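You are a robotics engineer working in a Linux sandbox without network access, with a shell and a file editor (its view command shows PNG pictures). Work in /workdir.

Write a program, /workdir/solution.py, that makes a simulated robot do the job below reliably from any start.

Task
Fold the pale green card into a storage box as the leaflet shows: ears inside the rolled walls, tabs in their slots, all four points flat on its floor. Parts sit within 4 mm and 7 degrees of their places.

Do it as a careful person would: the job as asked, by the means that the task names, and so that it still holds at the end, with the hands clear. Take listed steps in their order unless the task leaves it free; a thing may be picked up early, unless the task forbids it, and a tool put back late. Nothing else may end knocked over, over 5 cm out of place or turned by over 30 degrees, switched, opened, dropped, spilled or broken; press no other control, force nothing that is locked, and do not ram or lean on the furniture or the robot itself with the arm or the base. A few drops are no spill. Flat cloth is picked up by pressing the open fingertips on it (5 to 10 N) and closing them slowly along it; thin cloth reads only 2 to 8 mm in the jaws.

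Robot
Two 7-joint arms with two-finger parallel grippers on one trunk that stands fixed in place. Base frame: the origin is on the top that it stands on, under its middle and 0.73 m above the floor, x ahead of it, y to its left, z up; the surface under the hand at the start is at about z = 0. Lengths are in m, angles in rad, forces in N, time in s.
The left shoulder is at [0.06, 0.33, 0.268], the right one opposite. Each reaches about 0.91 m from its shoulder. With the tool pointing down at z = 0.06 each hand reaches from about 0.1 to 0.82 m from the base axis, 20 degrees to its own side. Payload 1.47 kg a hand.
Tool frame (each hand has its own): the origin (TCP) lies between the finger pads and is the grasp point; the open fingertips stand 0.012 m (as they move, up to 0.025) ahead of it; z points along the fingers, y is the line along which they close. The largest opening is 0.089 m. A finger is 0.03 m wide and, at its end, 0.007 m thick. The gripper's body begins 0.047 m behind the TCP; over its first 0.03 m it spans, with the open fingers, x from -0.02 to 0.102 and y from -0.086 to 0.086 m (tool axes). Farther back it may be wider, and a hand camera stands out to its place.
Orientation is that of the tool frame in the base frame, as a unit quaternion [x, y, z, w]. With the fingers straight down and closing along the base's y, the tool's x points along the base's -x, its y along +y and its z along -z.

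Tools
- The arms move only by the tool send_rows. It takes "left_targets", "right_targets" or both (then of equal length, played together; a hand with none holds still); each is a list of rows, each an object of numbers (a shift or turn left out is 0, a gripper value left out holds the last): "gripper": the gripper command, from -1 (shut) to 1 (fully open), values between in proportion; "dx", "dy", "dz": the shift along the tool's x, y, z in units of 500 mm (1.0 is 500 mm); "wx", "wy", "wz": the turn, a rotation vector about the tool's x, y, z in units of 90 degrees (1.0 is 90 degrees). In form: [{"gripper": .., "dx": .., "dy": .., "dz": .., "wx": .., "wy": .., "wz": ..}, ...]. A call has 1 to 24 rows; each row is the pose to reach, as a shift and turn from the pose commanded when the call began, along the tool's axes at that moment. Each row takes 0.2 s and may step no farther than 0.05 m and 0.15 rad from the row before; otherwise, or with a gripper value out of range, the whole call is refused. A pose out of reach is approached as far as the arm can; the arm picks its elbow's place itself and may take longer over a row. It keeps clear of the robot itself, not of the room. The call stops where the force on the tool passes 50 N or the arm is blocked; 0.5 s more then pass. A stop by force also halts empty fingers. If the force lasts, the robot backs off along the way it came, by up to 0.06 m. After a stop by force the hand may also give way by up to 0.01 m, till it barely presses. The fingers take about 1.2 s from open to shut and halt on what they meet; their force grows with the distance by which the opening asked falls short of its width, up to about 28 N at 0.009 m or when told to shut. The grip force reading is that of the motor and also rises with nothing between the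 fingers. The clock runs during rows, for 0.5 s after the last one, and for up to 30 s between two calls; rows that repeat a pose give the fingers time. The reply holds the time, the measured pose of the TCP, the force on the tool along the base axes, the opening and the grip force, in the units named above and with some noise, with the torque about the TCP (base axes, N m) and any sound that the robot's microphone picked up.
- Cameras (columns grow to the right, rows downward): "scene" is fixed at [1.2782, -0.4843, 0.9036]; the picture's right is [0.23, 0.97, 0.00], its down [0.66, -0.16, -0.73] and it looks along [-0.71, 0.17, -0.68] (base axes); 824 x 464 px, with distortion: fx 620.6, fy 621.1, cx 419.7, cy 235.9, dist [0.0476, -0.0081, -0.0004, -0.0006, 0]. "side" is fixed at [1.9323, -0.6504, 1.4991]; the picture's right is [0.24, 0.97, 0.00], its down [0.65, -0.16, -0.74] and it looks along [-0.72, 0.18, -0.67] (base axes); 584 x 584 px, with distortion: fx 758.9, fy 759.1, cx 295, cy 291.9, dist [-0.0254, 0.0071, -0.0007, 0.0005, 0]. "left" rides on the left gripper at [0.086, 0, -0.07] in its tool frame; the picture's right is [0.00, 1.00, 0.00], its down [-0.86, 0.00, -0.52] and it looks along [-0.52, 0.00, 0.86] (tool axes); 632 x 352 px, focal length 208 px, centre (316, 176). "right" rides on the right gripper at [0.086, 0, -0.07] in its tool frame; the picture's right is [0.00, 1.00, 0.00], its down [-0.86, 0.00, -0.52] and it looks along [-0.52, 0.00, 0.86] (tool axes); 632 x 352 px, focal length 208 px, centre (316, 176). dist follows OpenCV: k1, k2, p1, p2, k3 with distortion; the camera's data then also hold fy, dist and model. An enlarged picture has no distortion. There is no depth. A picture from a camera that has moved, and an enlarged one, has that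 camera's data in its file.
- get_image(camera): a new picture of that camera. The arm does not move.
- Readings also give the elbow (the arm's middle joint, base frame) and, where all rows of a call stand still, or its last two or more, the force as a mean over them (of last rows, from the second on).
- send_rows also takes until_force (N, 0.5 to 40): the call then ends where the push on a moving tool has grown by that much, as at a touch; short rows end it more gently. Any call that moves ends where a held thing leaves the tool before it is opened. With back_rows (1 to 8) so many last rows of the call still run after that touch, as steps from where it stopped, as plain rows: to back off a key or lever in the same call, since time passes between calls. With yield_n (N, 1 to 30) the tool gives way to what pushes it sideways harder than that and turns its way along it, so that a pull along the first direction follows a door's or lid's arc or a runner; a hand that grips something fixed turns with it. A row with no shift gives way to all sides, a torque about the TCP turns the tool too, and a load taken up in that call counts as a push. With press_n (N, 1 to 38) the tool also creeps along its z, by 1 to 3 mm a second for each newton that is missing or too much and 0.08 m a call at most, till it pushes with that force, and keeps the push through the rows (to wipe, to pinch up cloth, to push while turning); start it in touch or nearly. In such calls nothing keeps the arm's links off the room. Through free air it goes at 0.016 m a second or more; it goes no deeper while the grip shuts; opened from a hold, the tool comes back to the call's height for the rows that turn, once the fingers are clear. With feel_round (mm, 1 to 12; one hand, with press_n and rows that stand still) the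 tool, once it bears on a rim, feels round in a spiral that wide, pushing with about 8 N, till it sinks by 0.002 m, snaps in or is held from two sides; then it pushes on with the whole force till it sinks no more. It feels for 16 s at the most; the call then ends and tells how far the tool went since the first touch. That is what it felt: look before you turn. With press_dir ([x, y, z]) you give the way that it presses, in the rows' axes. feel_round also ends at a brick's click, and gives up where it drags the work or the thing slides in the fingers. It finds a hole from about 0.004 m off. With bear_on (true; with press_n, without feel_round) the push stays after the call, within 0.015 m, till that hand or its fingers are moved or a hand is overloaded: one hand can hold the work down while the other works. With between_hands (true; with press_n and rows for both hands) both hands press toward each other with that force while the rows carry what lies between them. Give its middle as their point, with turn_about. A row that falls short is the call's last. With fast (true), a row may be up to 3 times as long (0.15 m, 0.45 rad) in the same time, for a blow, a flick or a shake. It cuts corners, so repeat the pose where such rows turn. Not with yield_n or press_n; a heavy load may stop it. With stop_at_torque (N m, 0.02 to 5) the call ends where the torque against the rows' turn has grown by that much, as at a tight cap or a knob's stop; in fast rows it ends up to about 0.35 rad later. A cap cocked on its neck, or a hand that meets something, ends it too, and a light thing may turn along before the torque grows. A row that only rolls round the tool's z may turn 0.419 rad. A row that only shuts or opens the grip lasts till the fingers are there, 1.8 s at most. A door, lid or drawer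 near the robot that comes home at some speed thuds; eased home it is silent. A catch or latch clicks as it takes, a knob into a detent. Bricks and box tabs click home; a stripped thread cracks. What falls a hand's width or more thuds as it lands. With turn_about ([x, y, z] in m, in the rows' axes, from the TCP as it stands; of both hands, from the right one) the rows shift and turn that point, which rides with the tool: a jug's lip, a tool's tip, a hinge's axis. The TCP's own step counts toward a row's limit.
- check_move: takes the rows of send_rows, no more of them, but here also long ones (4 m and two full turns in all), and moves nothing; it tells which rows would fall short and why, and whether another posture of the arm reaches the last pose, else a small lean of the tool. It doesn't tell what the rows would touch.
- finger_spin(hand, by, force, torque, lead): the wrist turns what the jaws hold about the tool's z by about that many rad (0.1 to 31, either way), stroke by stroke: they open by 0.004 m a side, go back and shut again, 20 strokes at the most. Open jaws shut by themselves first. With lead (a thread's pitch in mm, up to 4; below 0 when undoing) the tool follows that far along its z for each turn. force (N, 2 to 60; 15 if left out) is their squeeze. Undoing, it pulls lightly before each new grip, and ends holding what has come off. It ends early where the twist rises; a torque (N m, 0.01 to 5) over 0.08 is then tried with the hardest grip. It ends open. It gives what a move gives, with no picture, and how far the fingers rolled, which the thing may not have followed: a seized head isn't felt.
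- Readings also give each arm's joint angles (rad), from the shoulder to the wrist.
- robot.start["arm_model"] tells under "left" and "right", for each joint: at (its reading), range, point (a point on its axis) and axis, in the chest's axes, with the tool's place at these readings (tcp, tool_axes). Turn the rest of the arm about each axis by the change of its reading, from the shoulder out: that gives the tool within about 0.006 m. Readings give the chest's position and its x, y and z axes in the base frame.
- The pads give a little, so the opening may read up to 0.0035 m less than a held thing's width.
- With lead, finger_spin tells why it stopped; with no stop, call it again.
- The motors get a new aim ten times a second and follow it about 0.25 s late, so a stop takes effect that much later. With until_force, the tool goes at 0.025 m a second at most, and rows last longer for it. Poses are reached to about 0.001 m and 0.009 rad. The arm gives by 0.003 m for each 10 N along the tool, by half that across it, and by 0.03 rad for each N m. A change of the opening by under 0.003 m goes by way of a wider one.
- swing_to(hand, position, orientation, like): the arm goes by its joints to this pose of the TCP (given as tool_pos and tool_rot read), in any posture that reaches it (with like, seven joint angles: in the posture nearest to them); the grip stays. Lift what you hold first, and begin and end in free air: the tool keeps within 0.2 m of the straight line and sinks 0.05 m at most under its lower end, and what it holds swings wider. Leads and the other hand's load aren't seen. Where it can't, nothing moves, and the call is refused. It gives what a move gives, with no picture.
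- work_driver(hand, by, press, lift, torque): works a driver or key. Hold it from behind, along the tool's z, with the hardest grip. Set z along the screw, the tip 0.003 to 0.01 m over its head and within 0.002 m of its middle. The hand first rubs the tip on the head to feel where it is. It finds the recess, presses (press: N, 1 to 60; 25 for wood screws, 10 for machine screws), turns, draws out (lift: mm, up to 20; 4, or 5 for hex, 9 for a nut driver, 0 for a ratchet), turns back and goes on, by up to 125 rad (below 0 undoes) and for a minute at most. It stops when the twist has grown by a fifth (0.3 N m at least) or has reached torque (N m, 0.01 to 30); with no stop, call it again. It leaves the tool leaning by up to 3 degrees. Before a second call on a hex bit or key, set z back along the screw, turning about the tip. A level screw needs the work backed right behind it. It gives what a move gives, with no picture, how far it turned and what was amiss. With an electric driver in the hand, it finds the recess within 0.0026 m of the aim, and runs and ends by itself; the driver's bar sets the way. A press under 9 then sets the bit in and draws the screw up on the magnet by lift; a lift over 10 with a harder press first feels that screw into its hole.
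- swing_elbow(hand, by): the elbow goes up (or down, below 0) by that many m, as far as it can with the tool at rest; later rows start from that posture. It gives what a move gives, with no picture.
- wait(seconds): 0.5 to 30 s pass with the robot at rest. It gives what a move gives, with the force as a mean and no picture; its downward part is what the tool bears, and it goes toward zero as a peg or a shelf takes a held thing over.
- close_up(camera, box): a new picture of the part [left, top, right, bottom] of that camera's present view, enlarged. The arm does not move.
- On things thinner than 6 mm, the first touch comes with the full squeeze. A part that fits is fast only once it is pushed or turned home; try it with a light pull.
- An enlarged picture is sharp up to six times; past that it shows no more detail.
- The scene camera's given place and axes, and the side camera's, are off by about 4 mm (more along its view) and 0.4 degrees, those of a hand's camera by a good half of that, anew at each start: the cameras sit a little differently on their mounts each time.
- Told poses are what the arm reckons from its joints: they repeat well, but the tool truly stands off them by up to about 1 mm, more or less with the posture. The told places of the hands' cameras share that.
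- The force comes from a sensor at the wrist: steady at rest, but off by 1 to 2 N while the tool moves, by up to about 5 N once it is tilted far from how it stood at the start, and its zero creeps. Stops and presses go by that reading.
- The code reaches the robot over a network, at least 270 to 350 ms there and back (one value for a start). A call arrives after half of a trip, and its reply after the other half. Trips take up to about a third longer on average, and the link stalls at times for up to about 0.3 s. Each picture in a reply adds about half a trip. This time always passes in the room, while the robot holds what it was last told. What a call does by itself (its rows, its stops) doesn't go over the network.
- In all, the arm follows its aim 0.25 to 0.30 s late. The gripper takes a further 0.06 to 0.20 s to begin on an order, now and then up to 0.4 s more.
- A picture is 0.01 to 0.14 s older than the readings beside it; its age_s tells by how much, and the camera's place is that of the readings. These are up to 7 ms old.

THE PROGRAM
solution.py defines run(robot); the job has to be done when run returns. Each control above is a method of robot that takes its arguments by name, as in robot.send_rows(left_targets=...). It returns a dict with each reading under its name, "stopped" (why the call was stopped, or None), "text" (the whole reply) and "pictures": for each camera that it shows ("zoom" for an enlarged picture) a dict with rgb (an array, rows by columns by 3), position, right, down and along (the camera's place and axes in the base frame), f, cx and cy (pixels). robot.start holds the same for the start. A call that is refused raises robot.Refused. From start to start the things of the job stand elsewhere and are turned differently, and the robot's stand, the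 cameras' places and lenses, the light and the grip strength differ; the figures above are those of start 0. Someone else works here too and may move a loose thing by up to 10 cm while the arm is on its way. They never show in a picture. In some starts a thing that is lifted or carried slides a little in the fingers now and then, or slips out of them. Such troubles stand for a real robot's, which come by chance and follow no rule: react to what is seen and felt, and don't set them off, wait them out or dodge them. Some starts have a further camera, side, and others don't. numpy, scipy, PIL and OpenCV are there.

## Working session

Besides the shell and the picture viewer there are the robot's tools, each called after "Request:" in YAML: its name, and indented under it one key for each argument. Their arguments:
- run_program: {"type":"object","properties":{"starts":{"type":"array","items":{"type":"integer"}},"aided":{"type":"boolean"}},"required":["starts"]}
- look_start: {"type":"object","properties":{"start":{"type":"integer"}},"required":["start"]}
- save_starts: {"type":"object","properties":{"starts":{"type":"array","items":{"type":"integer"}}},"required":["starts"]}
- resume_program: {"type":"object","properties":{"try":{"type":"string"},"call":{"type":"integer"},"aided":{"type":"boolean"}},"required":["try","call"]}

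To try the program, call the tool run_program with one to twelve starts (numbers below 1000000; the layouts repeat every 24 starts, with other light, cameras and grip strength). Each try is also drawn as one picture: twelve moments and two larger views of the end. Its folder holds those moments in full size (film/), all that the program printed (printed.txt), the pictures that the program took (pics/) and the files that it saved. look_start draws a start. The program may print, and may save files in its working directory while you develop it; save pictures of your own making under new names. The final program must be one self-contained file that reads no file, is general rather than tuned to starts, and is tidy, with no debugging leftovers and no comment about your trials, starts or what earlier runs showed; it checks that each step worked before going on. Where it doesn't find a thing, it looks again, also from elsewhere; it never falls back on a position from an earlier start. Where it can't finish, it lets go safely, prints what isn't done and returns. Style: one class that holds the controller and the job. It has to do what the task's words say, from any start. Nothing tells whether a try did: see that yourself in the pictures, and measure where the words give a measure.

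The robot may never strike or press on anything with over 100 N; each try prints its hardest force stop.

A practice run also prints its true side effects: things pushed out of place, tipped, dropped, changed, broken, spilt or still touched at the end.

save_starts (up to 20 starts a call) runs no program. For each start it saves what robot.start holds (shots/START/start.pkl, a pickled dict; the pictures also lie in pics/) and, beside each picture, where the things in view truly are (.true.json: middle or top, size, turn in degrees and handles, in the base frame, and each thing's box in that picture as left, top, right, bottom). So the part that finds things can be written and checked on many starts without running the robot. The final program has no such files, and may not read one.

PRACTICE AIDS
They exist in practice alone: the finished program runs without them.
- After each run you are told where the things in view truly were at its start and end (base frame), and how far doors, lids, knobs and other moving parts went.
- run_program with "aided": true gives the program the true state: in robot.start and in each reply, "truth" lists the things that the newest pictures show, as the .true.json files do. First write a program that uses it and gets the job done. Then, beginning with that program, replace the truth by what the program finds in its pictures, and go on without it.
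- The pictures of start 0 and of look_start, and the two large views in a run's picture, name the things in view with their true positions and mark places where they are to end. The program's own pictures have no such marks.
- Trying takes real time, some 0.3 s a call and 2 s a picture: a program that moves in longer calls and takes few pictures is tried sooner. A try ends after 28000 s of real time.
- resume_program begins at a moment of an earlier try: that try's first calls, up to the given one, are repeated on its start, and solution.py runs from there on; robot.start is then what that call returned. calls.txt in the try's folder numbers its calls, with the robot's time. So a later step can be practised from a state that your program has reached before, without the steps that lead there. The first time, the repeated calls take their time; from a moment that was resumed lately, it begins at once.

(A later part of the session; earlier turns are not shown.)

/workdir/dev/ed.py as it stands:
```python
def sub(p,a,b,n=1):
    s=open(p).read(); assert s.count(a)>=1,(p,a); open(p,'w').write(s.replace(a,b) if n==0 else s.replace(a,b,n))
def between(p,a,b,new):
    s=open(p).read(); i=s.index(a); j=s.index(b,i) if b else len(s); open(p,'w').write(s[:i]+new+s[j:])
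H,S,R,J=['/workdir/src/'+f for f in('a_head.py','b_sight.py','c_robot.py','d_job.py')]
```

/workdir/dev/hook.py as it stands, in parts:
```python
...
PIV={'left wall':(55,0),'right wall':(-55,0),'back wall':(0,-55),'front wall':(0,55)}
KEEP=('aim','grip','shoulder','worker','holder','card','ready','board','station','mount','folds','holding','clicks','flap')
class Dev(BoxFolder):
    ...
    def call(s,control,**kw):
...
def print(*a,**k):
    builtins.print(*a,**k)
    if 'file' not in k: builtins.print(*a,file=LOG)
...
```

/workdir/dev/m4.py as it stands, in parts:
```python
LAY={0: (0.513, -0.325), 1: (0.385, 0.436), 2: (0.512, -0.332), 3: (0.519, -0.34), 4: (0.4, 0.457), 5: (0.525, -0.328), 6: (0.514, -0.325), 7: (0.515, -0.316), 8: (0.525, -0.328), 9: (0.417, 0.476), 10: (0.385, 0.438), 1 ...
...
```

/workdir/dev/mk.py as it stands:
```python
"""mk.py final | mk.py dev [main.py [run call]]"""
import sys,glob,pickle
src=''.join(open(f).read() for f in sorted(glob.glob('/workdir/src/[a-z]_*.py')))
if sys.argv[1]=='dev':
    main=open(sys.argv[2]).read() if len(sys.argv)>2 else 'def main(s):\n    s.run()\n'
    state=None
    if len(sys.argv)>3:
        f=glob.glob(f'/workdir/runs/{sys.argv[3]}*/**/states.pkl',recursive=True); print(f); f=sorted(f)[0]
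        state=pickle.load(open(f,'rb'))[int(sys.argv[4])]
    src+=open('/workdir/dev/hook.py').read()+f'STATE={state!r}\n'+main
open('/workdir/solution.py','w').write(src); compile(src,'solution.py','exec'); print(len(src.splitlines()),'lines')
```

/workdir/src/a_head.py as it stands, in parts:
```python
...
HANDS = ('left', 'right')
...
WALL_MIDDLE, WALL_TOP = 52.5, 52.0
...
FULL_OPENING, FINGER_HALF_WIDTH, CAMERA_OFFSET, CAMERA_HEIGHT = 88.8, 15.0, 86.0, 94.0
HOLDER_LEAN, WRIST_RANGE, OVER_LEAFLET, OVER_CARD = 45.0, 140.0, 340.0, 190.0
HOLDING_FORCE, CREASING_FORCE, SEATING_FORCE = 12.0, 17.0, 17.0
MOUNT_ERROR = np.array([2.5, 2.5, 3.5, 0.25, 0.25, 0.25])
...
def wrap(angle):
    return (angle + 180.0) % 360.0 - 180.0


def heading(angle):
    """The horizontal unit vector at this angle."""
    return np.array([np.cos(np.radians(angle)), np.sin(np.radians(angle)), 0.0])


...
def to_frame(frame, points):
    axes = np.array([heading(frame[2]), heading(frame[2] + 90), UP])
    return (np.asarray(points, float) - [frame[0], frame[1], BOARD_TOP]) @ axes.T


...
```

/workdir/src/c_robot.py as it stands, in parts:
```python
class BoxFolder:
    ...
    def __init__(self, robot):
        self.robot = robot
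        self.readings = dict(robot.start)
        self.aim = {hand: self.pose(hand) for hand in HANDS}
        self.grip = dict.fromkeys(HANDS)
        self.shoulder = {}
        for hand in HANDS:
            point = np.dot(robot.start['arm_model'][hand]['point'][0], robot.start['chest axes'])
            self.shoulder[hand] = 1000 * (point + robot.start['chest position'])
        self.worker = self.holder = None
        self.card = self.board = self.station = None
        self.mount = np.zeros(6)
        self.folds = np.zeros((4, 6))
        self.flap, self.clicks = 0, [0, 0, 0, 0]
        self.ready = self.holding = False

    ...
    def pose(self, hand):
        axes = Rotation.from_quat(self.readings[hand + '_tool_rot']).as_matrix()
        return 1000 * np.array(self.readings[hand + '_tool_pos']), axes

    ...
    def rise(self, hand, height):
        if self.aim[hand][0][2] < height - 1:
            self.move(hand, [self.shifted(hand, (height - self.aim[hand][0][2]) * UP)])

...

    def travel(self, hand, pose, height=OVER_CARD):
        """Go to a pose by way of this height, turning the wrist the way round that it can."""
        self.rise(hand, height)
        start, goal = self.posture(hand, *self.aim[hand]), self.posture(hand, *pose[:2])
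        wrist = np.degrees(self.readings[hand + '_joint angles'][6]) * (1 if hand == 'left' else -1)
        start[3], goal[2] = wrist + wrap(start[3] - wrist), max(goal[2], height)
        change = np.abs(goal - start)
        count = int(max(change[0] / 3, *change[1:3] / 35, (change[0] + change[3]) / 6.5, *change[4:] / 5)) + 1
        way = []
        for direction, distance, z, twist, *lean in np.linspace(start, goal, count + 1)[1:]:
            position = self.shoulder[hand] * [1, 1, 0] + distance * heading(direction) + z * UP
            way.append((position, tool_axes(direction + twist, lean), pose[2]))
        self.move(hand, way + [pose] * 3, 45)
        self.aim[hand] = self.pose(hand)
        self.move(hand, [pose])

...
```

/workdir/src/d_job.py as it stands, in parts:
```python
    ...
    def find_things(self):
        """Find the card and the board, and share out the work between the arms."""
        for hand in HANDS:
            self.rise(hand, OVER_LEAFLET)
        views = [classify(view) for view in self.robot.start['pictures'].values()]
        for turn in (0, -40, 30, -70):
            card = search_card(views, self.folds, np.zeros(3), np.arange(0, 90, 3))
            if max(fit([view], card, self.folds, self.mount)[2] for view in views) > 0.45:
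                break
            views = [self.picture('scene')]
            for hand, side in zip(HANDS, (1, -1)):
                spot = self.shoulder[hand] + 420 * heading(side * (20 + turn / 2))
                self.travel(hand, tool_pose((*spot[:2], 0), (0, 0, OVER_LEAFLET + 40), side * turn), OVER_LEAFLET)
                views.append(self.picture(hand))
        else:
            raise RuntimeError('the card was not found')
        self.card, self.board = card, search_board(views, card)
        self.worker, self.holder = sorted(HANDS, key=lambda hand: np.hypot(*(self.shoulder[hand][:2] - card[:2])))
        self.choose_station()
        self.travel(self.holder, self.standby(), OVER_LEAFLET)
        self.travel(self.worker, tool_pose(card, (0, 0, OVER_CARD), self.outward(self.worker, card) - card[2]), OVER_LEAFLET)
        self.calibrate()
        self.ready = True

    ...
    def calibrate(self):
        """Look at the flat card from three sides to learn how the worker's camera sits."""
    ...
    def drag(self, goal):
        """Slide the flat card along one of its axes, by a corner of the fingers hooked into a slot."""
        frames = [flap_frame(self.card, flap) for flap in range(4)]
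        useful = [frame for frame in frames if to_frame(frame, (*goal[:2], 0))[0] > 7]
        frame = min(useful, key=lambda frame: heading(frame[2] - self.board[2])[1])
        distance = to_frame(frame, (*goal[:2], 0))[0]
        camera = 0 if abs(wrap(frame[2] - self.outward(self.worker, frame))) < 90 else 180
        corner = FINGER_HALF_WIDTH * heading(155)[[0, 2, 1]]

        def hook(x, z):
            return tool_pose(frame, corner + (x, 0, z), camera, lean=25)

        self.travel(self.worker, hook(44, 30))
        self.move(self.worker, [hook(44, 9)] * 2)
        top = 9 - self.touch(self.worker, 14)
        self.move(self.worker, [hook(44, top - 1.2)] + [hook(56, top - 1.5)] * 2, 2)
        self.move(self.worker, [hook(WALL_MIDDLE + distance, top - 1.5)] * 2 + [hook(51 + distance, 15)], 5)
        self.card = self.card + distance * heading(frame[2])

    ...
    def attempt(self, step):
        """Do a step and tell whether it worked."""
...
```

```bash
cd /workdir && cat > /tmp/e1.py <<'EOF'
exec(open('/workdir/dev/ed.py').read())
# drag: preload, lean constant
sub(J,"        corner = FINGER_HALF_WIDTH * heading(155)[[0, 2, 1]]\n","        corner = FINGER_HALF_WIDTH * heading(180 - HOOK_LEAN)[[0, 2, 1]]\n")
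sub(J,"camera, lean=25)\n\n        self.travel(self.worker, hook(44, 30))","camera, lean=HOOK_LEAN)\n\n        self.travel(self.worker, hook(44, 30))")
sub(J,"[hook(44, top - 1.2)] + [hook(56, top - 1.5)] * 2, 2)","[hook(44, top - 1.2), hook(50, top - 2)] + [hook(56, top - HOOK_DEPTH)] * 2, 2)")
sub(J,"[hook(WALL_MIDDLE + distance, top - 1.5)] * 2","[hook(WALL_MIDDLE + distance, top - HOOK_DEPTH)] * 2")
sub(H,"HOLDING_FORCE, CREASING_FORCE","HOOK_LEAN, HOOK_DEPTH = 25.0, 2.7\nHOLDING_FORCE, CREASING_FORCE")
# posture recovery
sub(R,"        self.shoulder = {}\n","        self.shoulder, self.home = {}, {}\n")
sub(R,'''        self.rise(hand, height)
        start, goal = self.posture''','''        self.rise(hand, height)
        if hand in self.home and abs(self.readings[hand + '_joint angles'][4]) > FLIPPED_WRIST:
            self.swing_home(hand)
        start, goal = self.posture''')
sub(R,'''    def travel(self, hand, pose''','''    def note_home(self, hand):
        """Keep the arm's present posture, high over its present place, as the one to come back to."""
        self.home[hand] = dict(position=[*self.readings[hand + '_tool_pos'][:2], SWING_HEIGHT / 1000],
                               orientation=self.readings[hand + '_tool_rot'], like=self.readings[hand + '_joint angles'])

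    def swing_home(self, hand):
        """Turn a flipped wrist back over, which rows cannot do."""
        self.attempt(lambda: self.rise(hand, SWING_HEIGHT))
        self.call('swing_to', hand=hand, **self.home[hand])
        self.aim[hand] = self.pose(hand)

    def travel(self, hand, pose''')
sub(H,"HOOK_LEAN, HOOK_DEPTH","SWING_HEIGHT, FLIPPED_WRIST = 400.0, 1.9\nHOOK_LEAN, HOOK_DEPTH")
sub(J,'''OVER_LEAFLET)
        self.calibrate()''','''OVER_LEAFLET)
        for hand in HANDS:
            self.note_home(hand)
        self.calibrate()''')
EOF
python /tmp/e1.py; sed -i "s/KEEP=('aim',/KEEP=('home','aim',/" dev/hook.py
head -1 dev/m4.py > dev/m5.py; cat >> dev/m5.py <<'EOF'
VAR={0:(25,2.7),1:(25,2.7),2:(18,2.7),4:(18,2.7),3:(13,2.7),9:(13,2.7),5:(18,3.5),10:(18,3.5),6:(25,3.5),13:(25,3.5)}
def main(s):
    global HOOK_LEAN,HOOK_DEPTH
    tr=s.robot.start['truth']; tr=tr.get('things',tr) if isinstance(tr,dict) else tr
    c=[t for t in tr if t['name']=='pale green storage box'][0]['centre']
    lay=min(LAY,key=lambda k:np.hypot(LAY[k][0]-c[0],LAY[k][1]-c[1])); HOOK_LEAN,HOOK_DEPTH=VAR.get(lay,(25,2.7)); print({'layout':lay},HOOK_LEAN,HOOK_DEPTH)
    s.find_things(); out=[]
    for d in (315,45,225,135,225,135,315,45):
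        old=s.card.copy(); ax=min([old[2]+90*k for k in range(4)],key=lambda a:abs(wrap(a-s.board[2]-d)))
        goal=old+60*heading(ax)
        if to_frame(s.board,(*goal[:2],0))[1]>-78: out.append(f'{d}:skip'); continue
        n=s.n; ok=s.attempt(lambda:s.drag(goal)); q=s.readings[s.worker+'_joint angles']
        for _ in range(2):
            if s.attempt(s.look): break
        out.append(f"{d}:{(s.card-old)@heading(ax):.0f}/{s.card[2]-old[2]:.0f} q{q[4]:.1f},{q[5]:.1f}"+('' if ok else '!'))
    print(' | '.join(out))
EOF
python dev/mk.py dev dev/m5.py
```

```text
1050 lines
```

Request:
run_program:
  starts: [24,25,26,28,27,33,29,34]
  aided: true

```text
start 24: the program ran to its end; ended at 246 s after 102 calls; force stops 0; side effects: none; picture: runs/060_start24/film.png
truly, at the start (base frame, m): pale green storage box middle [0.513, -0.325, 0.01], turned -179.0 degrees; storage box leaflet middle [0.342, -0.506, 0.142], turned 136.0 degrees; pale green storage box right far ear middle [0.436, -0.399, 0.01], turned to -0.0 degrees (shut 90.0, open 0.0); pale green storage box back point middle [0.518, -0.499, 0.01], turned to -0.0 degrees (shut -90.0, open 0.0); pale green storage box back inner wall middle [0.517, -0.459, 0.01], turned to -0.0 degrees (shut 90.0, open 0.0); pale green storage box back rim middle [0.516, -0.433, 0.01], turned to -0.0 degrees (shut 90.0, open 0.0); storage box board middle [0.456, -0.385, 0.005], turned 136.0 degrees; pale green storage box back wall middle [0.515, -0.406, 0.01], turned to -0.0 degrees (shut 90.0, open 0.0); pale green storage box front point middle [0.509, -0.152, 0.01], turned to -0.0 degrees (shut -90.0, open 0.0); pale green storage box right rim middle [0.406, -0.328, 0.01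], turned to -0.0 degrees (shut 90.0, open 0.0); pale green storage box right wall middle [0.433, -0.328, 0.01], turned to -0.0 degrees (shut 90.0, open 0.0); pale green storage box right inner wall middle [0.379, -0.329, 0.01], turned to -0.0 degrees (shut 90.0, open 0.0); pale green storage box right point middle [0.339, -0.33, 0.01], turned to -0.0 degrees (shut -90.0, open 0.0); pale green storage box front inner wall middle [0.51, -0.192, 0.01], turned to -0.0 degrees (shut 90.0, open 0.0); pale green storage box left near ear middle [0.594, -0.395, 0.01], turned to -0.0 degrees (shut 90.0, open 0.0); pale green storage box front rim middle [0.51, -0.218, 0.01], turned to -0.0 degrees (shut 90.0, open 0.0)
truly, at the end (base frame, m): pale green storage box middle [0.508, -0.323, 0.01], turned -179.0 degrees; pale green storage box left wall middle [0.588, -0.322, 0.01], turned to -0.1 degrees (shut 90.0, open 0.0); pale green storage box front wall middle [0.506, -0.243, 0.01], turned to 0.0 degrees (shut 90.0, open 0.0); pale green storage box back wall middle [0.509, -0.403, 0.01], turned to 0.0 degrees (shut 90.0, open 0.0); pale green storage box right wall middle [0.427, -0.324, 0.01], turned to 0.1 degrees (shut 90.0, open 0.0); storage box board middle [0.456, -0.385, 0.005], turned 136.0 degrees; pale green storage box left far ear middle [0.586, -0.25, 0.01], turned to 0.3 degrees (shut 90.0, open 0.0); pale green storage box left rim middle [0.615, -0.321, 0.01], turned to 0.0 degrees (shut 90.0, open 0.0); pale green storage box front rim middle [0.506, -0.215, 0.01], turned to -0.0 degrees (shut 90.0, open 0.0); pale green storage box left near ear middle [0.588, -0.394, 0.01], turned to 0.2 degrees (shut 90.0, open 0.0); pale green storage box right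 near ear middle [0.427, -0.252, 0.01], turned to 0.3 degrees (shut 90.0, open 0.0); pale green storage box back rim middle [0.509, -0.43, 0.01], turned to 0.0 degrees (shut 90.0, open 0.0); pale green storage box right far ear middle [0.429, -0.396, 0.01], turned to 0.2 degrees (shut 90.0, open 0.0); pale green storage box right rim middle [0.4, -0.324, 0.01], turned to 0.0 degrees (shut 90.0, open 0.0); pale green storage box left inner wall middle [0.641, -0.321, 0.01], turned to 0.0 degrees (shut 90.0, open 0.0); pale green storage box front inner wall middle [0.506, -0.189, 0.01], turned to 0.0 degrees (shut 90.0, open 0.0)
truly, parts that move: pale green storage box right far ear turns from 90 (shut) to 0 (open) degrees: -0 at the start, -0 to 0.2 on the way, 0.2 at the end; pale green storage box back point turns from -90 (shut) to 0 (open) degrees: -0 at the start, -0 to -0 on the way, 0 at the end; pale green storage box back inner wall turns from 90 (shut) to 0 (open) degrees: -0 at the start, -0 to 0.1 on the way, 0.1 at the end; pale green storage box back rim turns from 90 (shut) to 0 (open) degrees: -0 at the start, -0 to -0 on the way, 0 at the end; pale green storage box back wall turns from 90 (shut) to 0 (open) degrees: -0 at the start, -0.1 to 0.1 on the way, 0 at the end; pale green storage box front point turns from -90 (shut) to 0 (open) degrees: -0 at the start, -0 to -0 on the way, -0 at the end; pale green storage box right rim turns from 90 (shut) to 0 (open) degrees: -0 at the start, -0 to -0 on the way, 0 at the end; pale green storage box right wall turns from 90 (shut) to 0 (open) degrees: -0 at the start, -0.1 to 0.1 on the way, 0.1 at the end
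{'layout': 0} 25 2.7
315:62/0 q-0.9,1.2 | 45:62/0 q-1.2,-0.3 | 225:60/-0 q-0.1,1.3 | 135:61/-0 q0.6,0.9 | 225:57/0 q-0.1,1.5 | 135:61/-0 q0.6,1.0 | 315:63/0 q-0.5,0.9 | 45:62/-0 q0.2,-0.2
END 102  [0. 0. 0. 0.]

start 25: the program ran to its end; ended at 75 s after 35 calls; force stops 0; side effects: storage is still touched; picture: runs/060_start25/film.png
truly, at the start (base frame, m): pale green storage box middle [0.385, 0.436, 0.01], turned -91.0 degrees; pale green storage box back wall middle [0.465, 0.435, 0.01], turned to -0.0 degrees (shut 90.0, open 0.0); pale green storage box back rim middle [0.492, 0.434, 0.01], turned to -0.0 degrees (shut 90.0, open 0.0); pale green storage box left near ear middle [0.458, 0.514, 0.01], turned to -0.0 degrees (shut 90.0, open 0.0); pale green storage box back inner wall middle [0.519, 0.434, 0.01], turned to -0.0 degrees (shut 90.0, open 0.0); pale green storage box left wall middle [0.386, 0.516, 0.01], turned to -0.0 degrees (shut 90.0, open 0.0); storage box board middle [0.442, 0.377, 0.005], turned -136.0 degrees; pale green storage box left rim middle [0.386, 0.543, 0.01], turned to -0.0 degrees (shut 90.0, open 0.0); pale green storage box right far ear middle [0.456, 0.355, 0.01], turned to -0.0 degrees (shut 90.0, open 0.0); pale green storage box back point middle [0.559, 0.433, 0.01], turned to -0.0 degrees (shut -90.0, open 0.0); storage box leaflet middle [0.558, 0.258, 0.142], turned -136.0 degrees; pale green storage box right wall middle [0.384, 0.356, 0.01], turned to -0.0 degrees (shut 90.0, open 0.0); pale green storage box left inner wall middle [0.387, 0.569, 0.01], turned to -0.0 degrees (shut 90.0, open 0.0); pale green storage box left far ear middle [0.314, 0.516, 0.01], turned to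 -0.0 degrees (shut 90.0, open 0.0); pale green storage box front wall middle [0.305, 0.437, 0.01], turned to -0.0 degrees (shut 90.0, open 0.0); pale green storage box right rim middle [0.383, 0.328, 0.01], turned to -0.0 degrees (shut 90.0, open 0.0)
truly, at the end (base frame, m): pale green storage box middle [0.376, 0.436, 0.01], turned -91.0 degrees; pale green storage box front wall middle [0.296, 0.437, 0.01], turned to 0.0 degrees (shut 90.0, open 0.0); pale green storage box front rim middle [0.269, 0.437, 0.01], turned to 0.0 degrees (shut 90.0, open 0.0); pale green storage box right near ear middle [0.303, 0.358, 0.01], turned to 0.0 degrees (shut 90.0, open 0.0); pale green storage box left far ear middle [0.306, 0.516, 0.01], turned to 0.0 degrees (shut 90.0, open 0.0); pale green storage box front inner wall middle [0.243, 0.438, 0.01], turned to 0.0 degrees (shut 90.0, open 0.0); pale green storage box right wall middle [0.375, 0.356, 0.01], turned to 0.0 degrees (shut 90.0, open 0.0); pale green storage box left wall middle [0.377, 0.516, 0.01], turned to 0.0 degrees (shut 90.0, open 0.0); pale green storage box right rim middle [0.375, 0.329, 0.01], turned to 0.0 degrees (shut 90.0, open 0.0); pale green storage box left rim middle [0.378, 0.544, 0.01], turned to 0.0 degrees (shut 90.0, open 0.0); pale green storage box front point middle [0.203, 0.438, 0.01], turned to -0.0 degrees (shut -90.0, open 0.0); pale green storage box back wall middle [0.457, 0.435, 0.01], turned to -0.0 degrees (shut 90.0, open 0.0); storage box board middle [0.442, 0.377, 0.005], turned -136.0 degrees; pale green storage box right inner wall middle [0.375, 0.302, 0.01], turned to 0.0 degrees (shut 90.0, open 0.0); pale green storage box left inner wall middle [0.378, 0.57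, 0.01], turned to 0.0 degrees (shut 90.0, open 0.0); pale green storage box right far ear middle [0.447, 0.356, 0.01], turned to 0.0 degrees (shut 90.0, open 0.0)
truly, parts that move: pale green storage box back wall turns from 90 (shut) to 0 (open) degrees: -0 at the start, -0 to -0 on the way, -0 at the end; pale green storage box back rim turns from 90 (shut) to 0 (open) degrees: -0 at the start, -0 to -0 on the way, -0 at the end; pale green storage box left near ear turns from 90 (shut) to 0 (open) degrees: -0 at the start, -0 to -0 on the way, -0 at the end; pale green storage box back inner wall turns from 90 (shut) to 0 (open) degrees: -0 at the start, -0 to -0 on the way, -0 at the end; pale green storage box left wall turns from 90 (shut) to 0 (open) degrees: -0 at the start, -0 to -0 on the way, 0 at the end; pale green storage box left rim turns from 90 (shut) to 0 (open) degrees: -0 at the start, -0 to -0 on the way, 0 at the end; pale green storage box right far ear turns from 90 (shut) to 0 (open) degrees: -0 at the start, -0 to -0 on the way, 0 at the end; pale green storage box back point turns from -90 (shut) to 0 (open) degrees: -0 at the start, -0 to -0 on the way, -0 at the end
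{'layout': 1} 25 2.7
[24] !! drag: the left arm fell short of its aim (out of reach)
Trouble: the left arm fell short of its aim (out of reach)
[25] !! look: the left arm fell short of its aim (out of reach)
Trouble: the left arm fell short of its aim (out of reach)
[26] !! look: the left arm fell short of its aim (out of reach)
Trouble: the left arm fell short of its aim (out of reach)
[27] !! drag: the left arm fell short of its aim (out of reach)
Trouble: the left arm fell short of its aim (out of reach)
[28] !! look: the left arm fell short of its aim (out of reach)
Trouble: the left arm fell short of its aim (out of reach)
[29] !! look: the left arm fell short of its aim (out of reach)
Trouble: the left arm fell short of its aim (out of reach)
[30] !! drag: the left arm fell short of its aim (out of reach)
Trouble: the left arm fell short of its aim (out of reach)
[31] !! look: the left arm fell short of its aim (out of reach)
Trouble: the left arm fell short of its aim (out of reach)
[32] !! look: the left arm fell short of its aim (out of reach)
Trouble: the left arm fell short of its aim (out of reach)
[33] !! drag: the left arm fell short of its aim (out of reach)
Trouble: the left arm fell short of its aim (out of reach)
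[34] !! look: the left arm fell short of its aim (out of reach)
Trouble: the left arm fell short of its aim (out of reach)
[35] !! look: the left arm fell short of its aim (out of reach)
Trouble: the left arm fell short of its aim (out of reach)
315:0/0 q0.5,-0.3! | 45:skip | 225:0/0 q0.5,-0.3! | 135:skip | 225:0/0 q0.5,-0.3! | 135:skip | 315:0/0 q0.5,-0.3! | 45:skip
END 35  [0. 0. 0. 0.]

start 26: the program ran to its end; ended at 268 s after 104 calls; force stops 0; side effects: none; picture: runs/060_start26/film.png
truly, at the start (base frame, m): pale green storage box middle [0.512, -0.332, 0.01], turned 178.0 degrees; storage box leaflet middle [0.331, -0.502, 0.142], turned 133.0 degrees; pale green storage box right far ear middle [0.431, -0.401, 0.01], turned to -0.0 degrees (shut 90.0, open 0.0); pale green storage box back point middle [0.507, -0.505, 0.01], turned to -0.0 degrees (shut -90.0, open 0.0); pale green storage box back inner wall middle [0.508, -0.465, 0.01], turned to -0.0 degrees (shut 90.0, open 0.0); pale green storage box back rim middle [0.509, -0.439, 0.01], turned to -0.0 degrees (shut 90.0, open 0.0); storage box board middle [0.452, -0.388, 0.005], turned 133.0 degrees; pale green storage box back wall middle [0.51, -0.412, 0.01], turned to -0.0 degrees (shut 90.0, open 0.0); pale green storage box right rim middle [0.405, -0.328, 0.01], turned to -0.0 degrees (shut 90.0, open 0.0); pale green storage box right inner wall middle [0.378, -0.328, 0.01], turned to -0.0 degrees (shut 90.0, open 0.0); pale green storage box right wall middle [0.432, -0.329, 0.01], turned to -0.0 degrees (shut 90.0, open 0.0); pale green storage box right point middle [0.338, -0.327, 0.01], turned to -0.0 degrees (shut -90.0, open 0.0); pale green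 storage box front point middle [0.517, -0.158, 0.01], turned to -0.0 degrees (shut -90.0, open 0.0); pale green storage box left near ear middle [0.589, -0.406, 0.01], turned to -0.0 degrees (shut 90.0, open 0.0); pale green storage box front inner wall middle [0.516, -0.198, 0.01], turned to -0.0 degrees (shut 90.0, open 0.0); pale green storage box front rim middle [0.515, -0.224, 0.01], turned to -0.0 degrees (shut 90.0, open 0.0)
truly, at the end (base frame, m): pale green storage box middle [0.512, -0.333, 0.01], turned 179.0 degrees; pale green storage box left wall middle [0.592, -0.335, 0.01], turned to -0.0 degrees (shut 90.0, open 0.0); pale green storage box back wall middle [0.51, -0.413, 0.01], turned to 0.0 degrees (shut 90.0, open 0.0); pale green storage box front wall middle [0.513, -0.253, 0.01], turned to 0.1 degrees (shut 90.0, open 0.0); pale green storage box right wall middle [0.432, -0.332, 0.01], turned to 0.0 degrees (shut 90.0, open 0.0); storage box board middle [0.452, -0.388, 0.005], turned 133.0 degrees; pale green storage box left near ear middle [0.59, -0.406, 0.01], turned to 0.2 degrees (shut 90.0, open 0.0); pale green storage box left rim middle [0.619, -0.335, 0.01], turned to 0.0 degrees (shut 90.0, open 0.0); pale green storage box left far ear middle [0.592, -0.263, 0.01], turned to 0.5 degrees (shut 90.0, open 0.0); pale green storage box back rim middle [0.51, -0.441, 0.01], turned to 0.0 degrees (shut 90.0, open 0.0); pale green storage box right far ear middle [0.431, -0.404, 0.01], turned to 0.2 degrees (shut 90.0, open 0.0); pale green storage box front rim middle [0.514, -0.226, 0.01], turned to 0.1 degrees (shut 90.0, open 0.0); pale green storage box right near ear middle [0.434, -0.26, 0.01], turned to 0.3 degrees (shut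 90.0, open 0.0); pale green storage box right rim middle [0.404, -0.331, 0.01], turned to 0.0 degrees (shut 90.0, open 0.0); pale green storage box left inner wall middle [0.645, -0.336, 0.01], turned to 0.0 degrees (shut 90.0, open 0.0); pale green storage box back inner wall middle [0.509, -0.467, 0.01], turned to 0.0 degrees (shut 90.0, open 0.0)
truly, parts that move: pale green storage box right far ear turns from 90 (shut) to 0 (open) degrees: -0 at the start, -0 to 0.2 on the way, 0.2 at the end; pale green storage box back point turns from -90 (shut) to 0 (open) degrees: -0 at the start, -0 to -0 on the way, 0 at the end; pale green storage box back inner wall turns from 90 (shut) to 0 (open) degrees: -0 at the start, -0 to 0.1 on the way, 0 at the end; pale green storage box back rim turns from 90 (shut) to 0 (open) degrees: -0 at the start, -0 to -0 on the way, 0 at the end; pale green storage box back wall turns from 90 (shut) to 0 (open) degrees: -0 at the start, -0 to 0.1 on the way, 0 at the end; pale green storage box right rim turns from 90 (shut) to 0 (open) degrees: -0 at the start, -0 to 0.1 on the way, 0 at the end; pale green storage box right inner wall turns from 90 (shut) to 0 (open) degrees: -0 at the start, -0 to 0.1 on the way, 0 at the end; pale green storage box right wall turns from 90 (shut) to 0 (open) degrees: -0 at the start, -0.1 to 0.1 on the way, 0 at the end
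{'layout': 2} 18 2.7
315:61/0 q-0.7,0.9 | 45:61/0 q-0.5,0.0 | 225:61/0 q-0.1,1.1 | 135:62/0 q0.5,0.7 | 225:60/0 q-0.1,1.3 | 135:62/0 q0.4,0.9 | 315:61/0 q-0.4,0.8 | 45:61/-0 q0.1,0.0
END 104  [0. 0. 0. 0.]

start 28: the program ran to its end; ended at 225 s after 97 calls; force stops 0; side effects: none; picture: runs/060_start28/film.png
truly, at the start (base frame, m): pale green storage box middle [0.4, 0.457, 0.01], turned -93.0 degrees; pale green storage box left wall middle [0.405, 0.537, 0.01], turned to -0.0 degrees (shut 90.0, open 0.0); pale green storage box left rim middle [0.406, 0.565, 0.01], turned to -0.0 degrees (shut 90.0, open 0.0); pale green storage box left near ear middle [0.477, 0.533, 0.01], turned to -0.0 degrees (shut 90.0, open 0.0); pale green storage box left inner wall middle [0.408, 0.591, 0.01], turned to -0.0 degrees (shut 90.0, open 0.0); pale green storage box left far ear middle [0.333, 0.541, 0.01], turned to -0.0 degrees (shut 90.0, open 0.0); pale green storage box back wall middle [0.48, 0.453, 0.01], turned to -0.0 degrees (shut 90.0, open 0.0); pale green storage box front wall middle [0.32, 0.462, 0.01], turned to -0.0 degrees (shut 90.0, open 0.0); pale green storage box back rim middle [0.507, 0.451, 0.01], turned to -0.0 degrees (shut 90.0, open 0.0); pale green storage box left point middle [0.41, 0.631, 0.01], turned to -0.0 degrees (shut -90.0, open 0.0); storage box leaflet middle [0.565, 0.272, 0.142], turned -138.0 degrees; pale green storage box front rim middle [0.293, 0.464, 0.01], turned to -0.0 degrees (shut 90.0, open 0.0); pale green storage box right wall middle [0.395, 0.377, 0.01], turned to -0.0 degrees (shut 90.0, open 0.0); pale green storage box back inner wall middle [0.534, 0.45, 0.01], turned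 to -0.0 degrees (shut 90.0, open 0.0); storage box board middle [0.455, 0.396, 0.005], turned -138.0 degrees; pale green storage box right far ear middle [0.467, 0.374, 0.01], turned to -0.0 degrees (shut 90.0, open 0.0)
truly, at the end (base frame, m): pale green storage box middle [0.397, 0.452, 0.01], turned -96.0 degrees; pale green storage box left wall middle [0.404, 0.532, 0.01], turned to -0.0 degrees (shut 90.0, open 0.0); pale green storage box back wall middle [0.476, 0.444, 0.01], turned to 0.0 degrees (shut 90.0, open 0.0); pale green storage box front wall middle [0.317, 0.46, 0.01], turned to -0.0 degrees (shut 90.0, open 0.0); pale green storage box right wall middle [0.389, 0.372, 0.01], turned to 0.0 degrees (shut 90.0, open 0.0); storage box board middle [0.455, 0.396, 0.005], turned -138.0 degrees; pale green storage box left near ear middle [0.476, 0.524, 0.01], turned to 0.3 degrees (shut 90.0, open 0.0); pale green storage box left far ear middle [0.333, 0.538, 0.01], turned to 0.2 degrees (shut 90.0, open 0.0); pale green storage box left rim middle [0.407, 0.559, 0.01], turned to 0.0 degrees (shut 90.0, open 0.0); pale green storage box back rim middle [0.503, 0.442, 0.01], turned to 0.0 degrees (shut 90.0, open 0.0); pale green storage box right far ear middle [0.46, 0.366, 0.01], turned to 0.4 degrees (shut 90.0, open 0.0); pale green storage box front rim middle [0.29, 0.463, 0.01], turned to 0.0 degrees (shut 90.0, open 0.0); pale green storage box right near ear middle [0.317, 0.38, 0.01], turned to 0.2 degrees (shut 90.0, open 0.0); pale green storage box right rim middle [0.386, 0.345, 0.01], turned to -0.0 degrees (shut 90.0, open 0.0); pale green storage box left inner wall middle [0.41, 0.585, 0.01], turned to 0.1 degrees (shut 90.0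, open 0.0); pale green storage box back inner wall middle [0.53, 0.439, 0.01], turned to 0.0 degrees (shut 90.0, open 0.0)
truly, parts that move: pale green storage box left wall turns from 90 (shut) to 0 (open) degrees: -0 at the start, -0 to -0 on the way, -0 at the end; pale green storage box left rim turns from 90 (shut) to 0 (open) degrees: -0 at the start, -0 to 0.1 on the way, 0 at the end; pale green storage box left near ear turns from 90 (shut) to 0 (open) degrees: -0 at the start, -0 to 0.3 on the way, 0.3 at the end; pale green storage box left inner wall turns from 90 (shut) to 0 (open) degrees: -0 at the start, -0 to 0.1 on the way, 0.1 at the end; pale green storage box left far ear turns from 90 (shut) to 0 (open) degrees: -0 at the start, -0 to 0.2 on the way, 0.2 at the end; pale green storage box back wall turns from 90 (shut) to 0 (open) degrees: -0 at the start, -0 to 0.1 on the way, 0 at the end; pale green storage box front wall turns from 90 (shut) to 0 (open) degrees: -0 at the start, -0 to 0.1 on the way, -0 at the end; pale green storage box back rim turns from 90 (shut) to 0 (open) degrees: -0 at the start, -0 to -0 on the way, 0 at the end
{'layout': 4} 18 2.7
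315:61/-0 q0.0,0.1 | 45:62/-1 q0.0,0.5 | 225:60/-0 q0.3,0.8 | 135:61/-0 q-0.1,0.9 | 225:59/-0 q0.4,0.9 | 135:61/-0 q-0.1,1.1 | 315:62/-0 q0.8,0.2 | 45:62/-0 q-0.6,0.5
END 97  [0. 0. 0. 0.]

start 27: the program ran to its end; ended at 250 s after 101 calls; force stops 0; side effects: none; picture: runs/060_start27/film.png
truly, at the start (base frame, m): pale green storage box middle [0.519, -0.34, 0.01], turned 178.0 degrees; storage box leaflet middle [0.339, -0.511, 0.142], turned 133.0 degrees; pale green storage box front point middle [0.524, -0.166, 0.01], turned to -0.0 degrees (shut -90.0, open 0.0); pale green storage box front inner wall middle [0.523, -0.206, 0.01], turned to -0.0 degrees (shut 90.0, open 0.0); pale green storage box right far ear middle [0.438, -0.41, 0.01], turned to -0.0 degrees (shut 90.0, open 0.0); storage box board middle [0.46, -0.397, 0.005], turned 133.0 degrees; pale green storage box right rim middle [0.412, -0.337, 0.01], turned to -0.0 degrees (shut 90.0, open 0.0); pale green storage box right inner wall middle [0.386, -0.336, 0.01], turned to -0.0 degrees (shut 90.0, open 0.0); pale green storage box right wall middle [0.439, -0.338, 0.01], turned to -0.0 degrees (shut 90.0, open 0.0); pale green storage box back rim middle [0.516, -0.447, 0.01], turned to -0.0 degrees (shut 90.0, open 0.0); pale green storage box back wall middle [0.517, -0.42, 0.01], turned to -0.0 degrees (shut 90.0, open 0.0); pale green storage box front rim middle [0.522, -0.232, 0.01], turned to -0.0 degrees (shut 90.0, open 0.0); pale green storage box back inner wall middle [0.516, -0.474, 0.01], turned to -0.0 degrees (shut 90.0, open 0.0); pale green storage box right point middle [0.346, -0.335, 0.01], turned to -0.0 degrees (shut -90.0, open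 0.0); pale green storage box back point middle [0.515, -0.514, 0.01], turned to -0.0 degrees (shut -90.0, open 0.0); pale green storage box front wall middle [0.522, -0.26, 0.01], turned to -0.0 degrees (shut 90.0, open 0.0)
truly, at the end (base frame, m): pale green storage box middle [0.519, -0.339, 0.01], turned 180.0 degrees; pale green storage box left wall middle [0.599, -0.339, 0.01], turned to -0.0 degrees (shut 90.0, open 0.0); pale green storage box front wall middle [0.52, -0.259, 0.01], turned to 0.0 degrees (shut 90.0, open 0.0); pale green storage box back wall middle [0.519, -0.419, 0.01], turned to -0.0 degrees (shut 90.0, open 0.0); pale green storage box right wall middle [0.439, -0.339, 0.01], turned to 0.1 degrees (shut 90.0, open 0.0); storage box board middle [0.46, -0.397, 0.005], turned 133.0 degrees; pale green storage box left far ear middle [0.599, -0.267, 0.01], turned to 0.2 degrees (shut 90.0, open 0.0); pale green storage box left rim middle [0.627, -0.339, 0.01], turned to 0.1 degrees (shut 90.0, open 0.0); pale green storage box left near ear middle [0.598, -0.411, 0.01], turned to 0.3 degrees (shut 90.0, open 0.0); pale green storage box front rim middle [0.52, -0.232, 0.01], turned to -0.0 degrees (shut 90.0, open 0.0); pale green storage box right near ear middle [0.44, -0.267, 0.01], turned to 0.1 degrees (shut 90.0, open 0.0); pale green storage box back rim middle [0.519, -0.446, 0.01], turned to 0.0 degrees (shut 90.0, open 0.0); pale green storage box right far ear middle [0.44, -0.411, 0.01], turned to 0.2 degrees (shut 90.0, open 0.0); pale green storage box right rim middle [0.412, -0.339, 0.01], turned to -0.0 degrees (shut 90.0, open 0.0); pale green storage box left inner wall middle [0.653, -0.339, 0.01], turned to 0.1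 degrees (shut 90.0, open 0.0); pale green storage box front inner wall middle [0.52, -0.205, 0.01], turned to 0.0 degrees (shut 90.0, open 0.0)
truly, parts that move: pale green storage box front point turns from -90 (shut) to 0 (open) degrees: -0 at the start, -0 to -0 on the way, 0 at the end; pale green storage box front inner wall turns from 90 (shut) to 0 (open) degrees: -0 at the start, -0 to -0 on the way, 0 at the end; pale green storage box right far ear turns from 90 (shut) to 0 (open) degrees: -0 at the start, -0 to 0.2 on the way, 0.2 at the end; pale green storage box right rim turns from 90 (shut) to 0 (open) degrees: -0 at the start, -0 to 0.1 on the way, -0 at the end; pale green storage box right inner wall turns from 90 (shut) to 0 (open) degrees: -0 at the start, -0 to 0.1 on the way, -0 at the end; pale green storage box right wall turns from 90 (shut) to 0 (open) degrees: -0 at the start, -0.1 to 0.1 on the way, 0.1 at the end; pale green storage box back rim turns from 90 (shut) to 0 (open) degrees: -0 at the start, -0 to -0 on the way, 0 at the end; pale green storage box back wall turns from 90 (shut) to 0 (open) degrees: -0 at the start, -0 to 0.1 on the way, -0 at the end
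{'layout': 3} 13 2.7
315:61/0 q-0.6,0.8 | 45:62/0 q-0.1,0.2 | 225:61/0 q-0.2,1.0 | 135:61/-0 q0.3,0.7 | 225:60/0 q-0.2,1.1 | 135:61/-0 q0.3,0.8 | 315:62/0 q-0.4,0.8 | 45:61/0 q-0.0,0.2
END 101  [0. 0. 0. 0.]

start 33: the program ran to its end; ended at 212 s after 88 calls; force stops 0; side effects: none; picture: runs/060_start33/film.png
truly, at the start (base frame, m): pale green storage box middle [0.417, 0.476, 0.01], turned -87.0 degrees; pale green storage box back wall middle [0.497, 0.48, 0.01], turned to -0.0 degrees (shut 90.0, open 0.0); pale green storage box right wall middle [0.421, 0.396, 0.01], turned to -0.0 degrees (shut 90.0, open 0.0); storage box board middle [0.478, 0.42, 0.005], turned -132.0 degrees; pale green storage box right far ear middle [0.493, 0.4, 0.01], turned to -0.0 degrees (shut 90.0, open 0.0); pale green storage box back rim middle [0.525, 0.481, 0.01], turned to -0.0 degrees (shut 90.0, open 0.0); storage box leaflet middle [0.602, 0.309, 0.142], turned -132.0 degrees; pale green storage box right rim middle [0.423, 0.368, 0.01], turned to -0.0 degrees (shut 90.0, open 0.0); pale green storage box left wall middle [0.413, 0.556, 0.01], turned to -0.0 degrees (shut 90.0, open 0.0); pale green storage box left near ear middle [0.485, 0.558, 0.01], turned to -0.0 degrees (shut 90.0, open 0.0); pale green storage box back inner wall middle [0.551, 0.482, 0.01], turned to -0.0 degrees (shut 90.0, open 0.0); pale green storage box front wall middle [0.337, 0.471, 0.01], turned to -0.0 degrees (shut 90.0, open 0.0); pale green storage box right near ear middle [0.349, 0.393, 0.01], turned to -0.0 degrees (shut 90.0, open 0.0); pale green storage box right inner wall middle [0.424, 0.342, 0.01], turned to -0.0 degrees (shut 90.0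, open 0.0); pale green storage box left rim middle [0.412, 0.583, 0.01], turned to -0.0 degrees (shut 90.0, open 0.0); pale green storage box front rim middle [0.31, 0.47, 0.01], turned to -0.0 degrees (shut 90.0, open 0.0)
truly, at the end (base frame, m): pale green storage box middle [0.355, 0.466, 0.01], turned -89.0 degrees; pale green storage box left wall middle [0.353, 0.546, 0.01], turned to -0.1 degrees (shut 90.0, open 0.0); pale green storage box front wall middle [0.275, 0.464, 0.01], turned to 0.0 degrees (shut 90.0, open 0.0); pale green storage box back wall middle [0.435, 0.468, 0.01], turned to 0.0 degrees (shut 90.0, open 0.0); pale green storage box right wall middle [0.357, 0.386, 0.01], turned to 0.0 degrees (shut 90.0, open 0.0); pale green storage box left far ear middle [0.281, 0.544, 0.01], turned to 0.2 degrees (shut 90.0, open 0.0); pale green storage box left near ear middle [0.425, 0.547, 0.01], turned to 0.3 degrees (shut 90.0, open 0.0); pale green storage box left rim middle [0.352, 0.574, 0.01], turned to 0.0 degrees (shut 90.0, open 0.0); pale green storage box front rim middle [0.247, 0.464, 0.01], turned to 0.0 degrees (shut 90.0, open 0.0); pale green storage box right near ear middle [0.285, 0.385, 0.01], turned to 0.2 degrees (shut 90.0, open 0.0); pale green storage box right far ear middle [0.429, 0.389, 0.01], turned to 0.4 degrees (shut 90.0, open 0.0); pale green storage box back rim middle [0.462, 0.469, 0.01], turned to -0.0 degrees (shut 90.0, open 0.0); pale green storage box right rim middle [0.357, 0.359, 0.01], turned to 0.0 degrees (shut 90.0, open 0.0); pale green storage box left inner wall middle [0.352, 0.6, 0.01], turned to 0.0 degrees (shut 90.0, open 0.0); pale green storage box front inner wall middle [0.221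, 0.463, 0.01], turned to 0.0 degrees (shut 90.0, open 0.0); pale green storage box back inner wall middle [0.489, 0.469, 0.01], turned to 0.0 degrees (shut 90.0, open 0.0)
truly, parts that move: pale green storage box back wall turns from 90 (shut) to 0 (open) degrees: -0 at the start, -0 to 0.1 on the way, 0 at the end; pale green storage box right wall turns from 90 (shut) to 0 (open) degrees: -0 at the start, -0 to 0.1 on the way, 0 at the end; pale green storage box right far ear turns from 90 (shut) to 0 (open) degrees: -0 at the start, -0 to 0.4 on the way, 0.4 at the end; pale green storage box back rim turns from 90 (shut) to 0 (open) degrees: -0 at the start, -0 to -0 on the way, -0 at the end; pale green storage box right rim turns from 90 (shut) to 0 (open) degrees: -0 at the start, -0 to 0.1 on the way, 0 at the end; pale green storage box left wall turns from 90 (shut) to 0 (open) degrees: -0 at the start, -0.1 to 0.1 on the way, -0.1 at the end; pale green storage box left near ear turns from 90 (shut) to 0 (open) degrees: -0 at the start, -0 to 0.3 on the way, 0.3 at the end; pale green storage box back inner wall turns from 90 (shut) to 0 (open) degrees: -0 at the start, -0 to 0.1 on the way, 0 at the end
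{'layout': 9} 13 2.7
315:61/-0 q0.6,0.2 | 45:63/-0 q0.5,0.5 | 225:59/-0 q0.3,0.7 | 135:60/-0 q-0.2,0.9 | 225:59/-0 q0.2,0.8 | 135:skip | 315:61/-0 q0.6,0.3 | 45:63/-1 q0.2,0.4
END 88  [0. 0. 0. 0.]

start 29: the program ran to its end; ended at 262 s after 104 calls; force stops 0; side effects: none; picture: runs/060_start29/film.png
truly, at the start (base frame, m): pale green storage box middle [0.525, -0.328, 0.01], turned 179.0 degrees; storage box leaflet middle [0.347, -0.502, 0.142], turned 134.0 degrees; pale green storage box front point middle [0.527, -0.154, 0.01], turned to -0.0 degrees (shut -90.0, open 0.0); pale green storage box right far ear middle [0.444, -0.399, 0.01], turned to -0.0 degrees (shut 90.0, open 0.0); pale green storage box front inner wall middle [0.526, -0.194, 0.01], turned to -0.0 degrees (shut 90.0, open 0.0); pale green storage box right point middle [0.351, -0.326, 0.01], turned to -0.0 degrees (shut -90.0, open 0.0); pale green storage box right inner wall middle [0.391, -0.326, 0.01], turned to -0.0 degrees (shut 90.0, open 0.0); pale green storage box right rim middle [0.417, -0.327, 0.01], turned to -0.0 degrees (shut 90.0, open 0.0); storage box board middle [0.466, -0.386, 0.005], turned 134.0 degrees; pale green storage box front rim middle [0.526, -0.221, 0.01], turned to -0.0 degrees (shut 90.0, open 0.0); pale green storage box right wall middle [0.445, -0.327, 0.01], turned to -0.0 degrees (shut 90.0, open 0.0); pale green storage box back inner wall middle [0.523, -0.462, 0.01], turned to -0.0 degrees (shut 90.0, open 0.0); pale green storage box back rim middle [0.523, -0.436, 0.01], turned to -0.0 degrees (shut 90.0, open 0.0); pale green storage box back point middle [0.523, -0.502, 0.01], turned to -0.0 degrees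 (shut -90.0, open 0.0); pale green storage box back wall middle [0.524, -0.408, 0.01], turned to -0.0 degrees (shut 90.0, open 0.0); pale green storage box front wall middle [0.526, -0.248, 0.01], turned to -0.0 degrees (shut 90.0, open 0.0)
truly, at the end (base frame, m): pale green storage box middle [0.519, -0.325, 0.01], turned 180.0 degrees; pale green storage box left wall middle [0.6, -0.326, 0.01], turned to -0.0 degrees (shut 90.0, open 0.0); pale green storage box front wall middle [0.52, -0.245, 0.01], turned to 0.0 degrees (shut 90.0, open 0.0); pale green storage box back wall middle [0.519, -0.405, 0.01], turned to 0.0 degrees (shut 90.0, open 0.0); pale green storage box right wall middle [0.439, -0.325, 0.01], turned to 0.0 degrees (shut 90.0, open 0.0); storage box board middle [0.466, -0.386, 0.005], turned 134.0 degrees; pale green storage box left far ear middle [0.599, -0.254, 0.01], turned to 0.2 degrees (shut 90.0, open 0.0); pale green storage box left rim middle [0.627, -0.326, 0.01], turned to 0.0 degrees (shut 90.0, open 0.0); pale green storage box left near ear middle [0.598, -0.398, 0.01], turned to 0.2 degrees (shut 90.0, open 0.0); pale green storage box front rim middle [0.52, -0.218, 0.01], turned to 0.0 degrees (shut 90.0, open 0.0); pale green storage box right near ear middle [0.44, -0.253, 0.01], turned to 0.1 degrees (shut 90.0, open 0.0); pale green storage box back rim middle [0.519, -0.433, 0.01], turned to 0.0 degrees (shut 90.0, open 0.0); pale green storage box right far ear middle [0.44, -0.397, 0.01], turned to 0.2 degrees (shut 90.0, open 0.0); pale green storage box right rim middle [0.412, -0.325, 0.01], turned to -0.0 degrees (shut 90.0, open 0.0); pale green storage box left inner wall middle [0.653, -0.326, 0.01],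 turned to 0.0 degrees (shut 90.0, open 0.0); pale green storage box front inner wall middle [0.52, -0.191, 0.01], turned to 0.0 degrees (shut 90.0, open 0.0)
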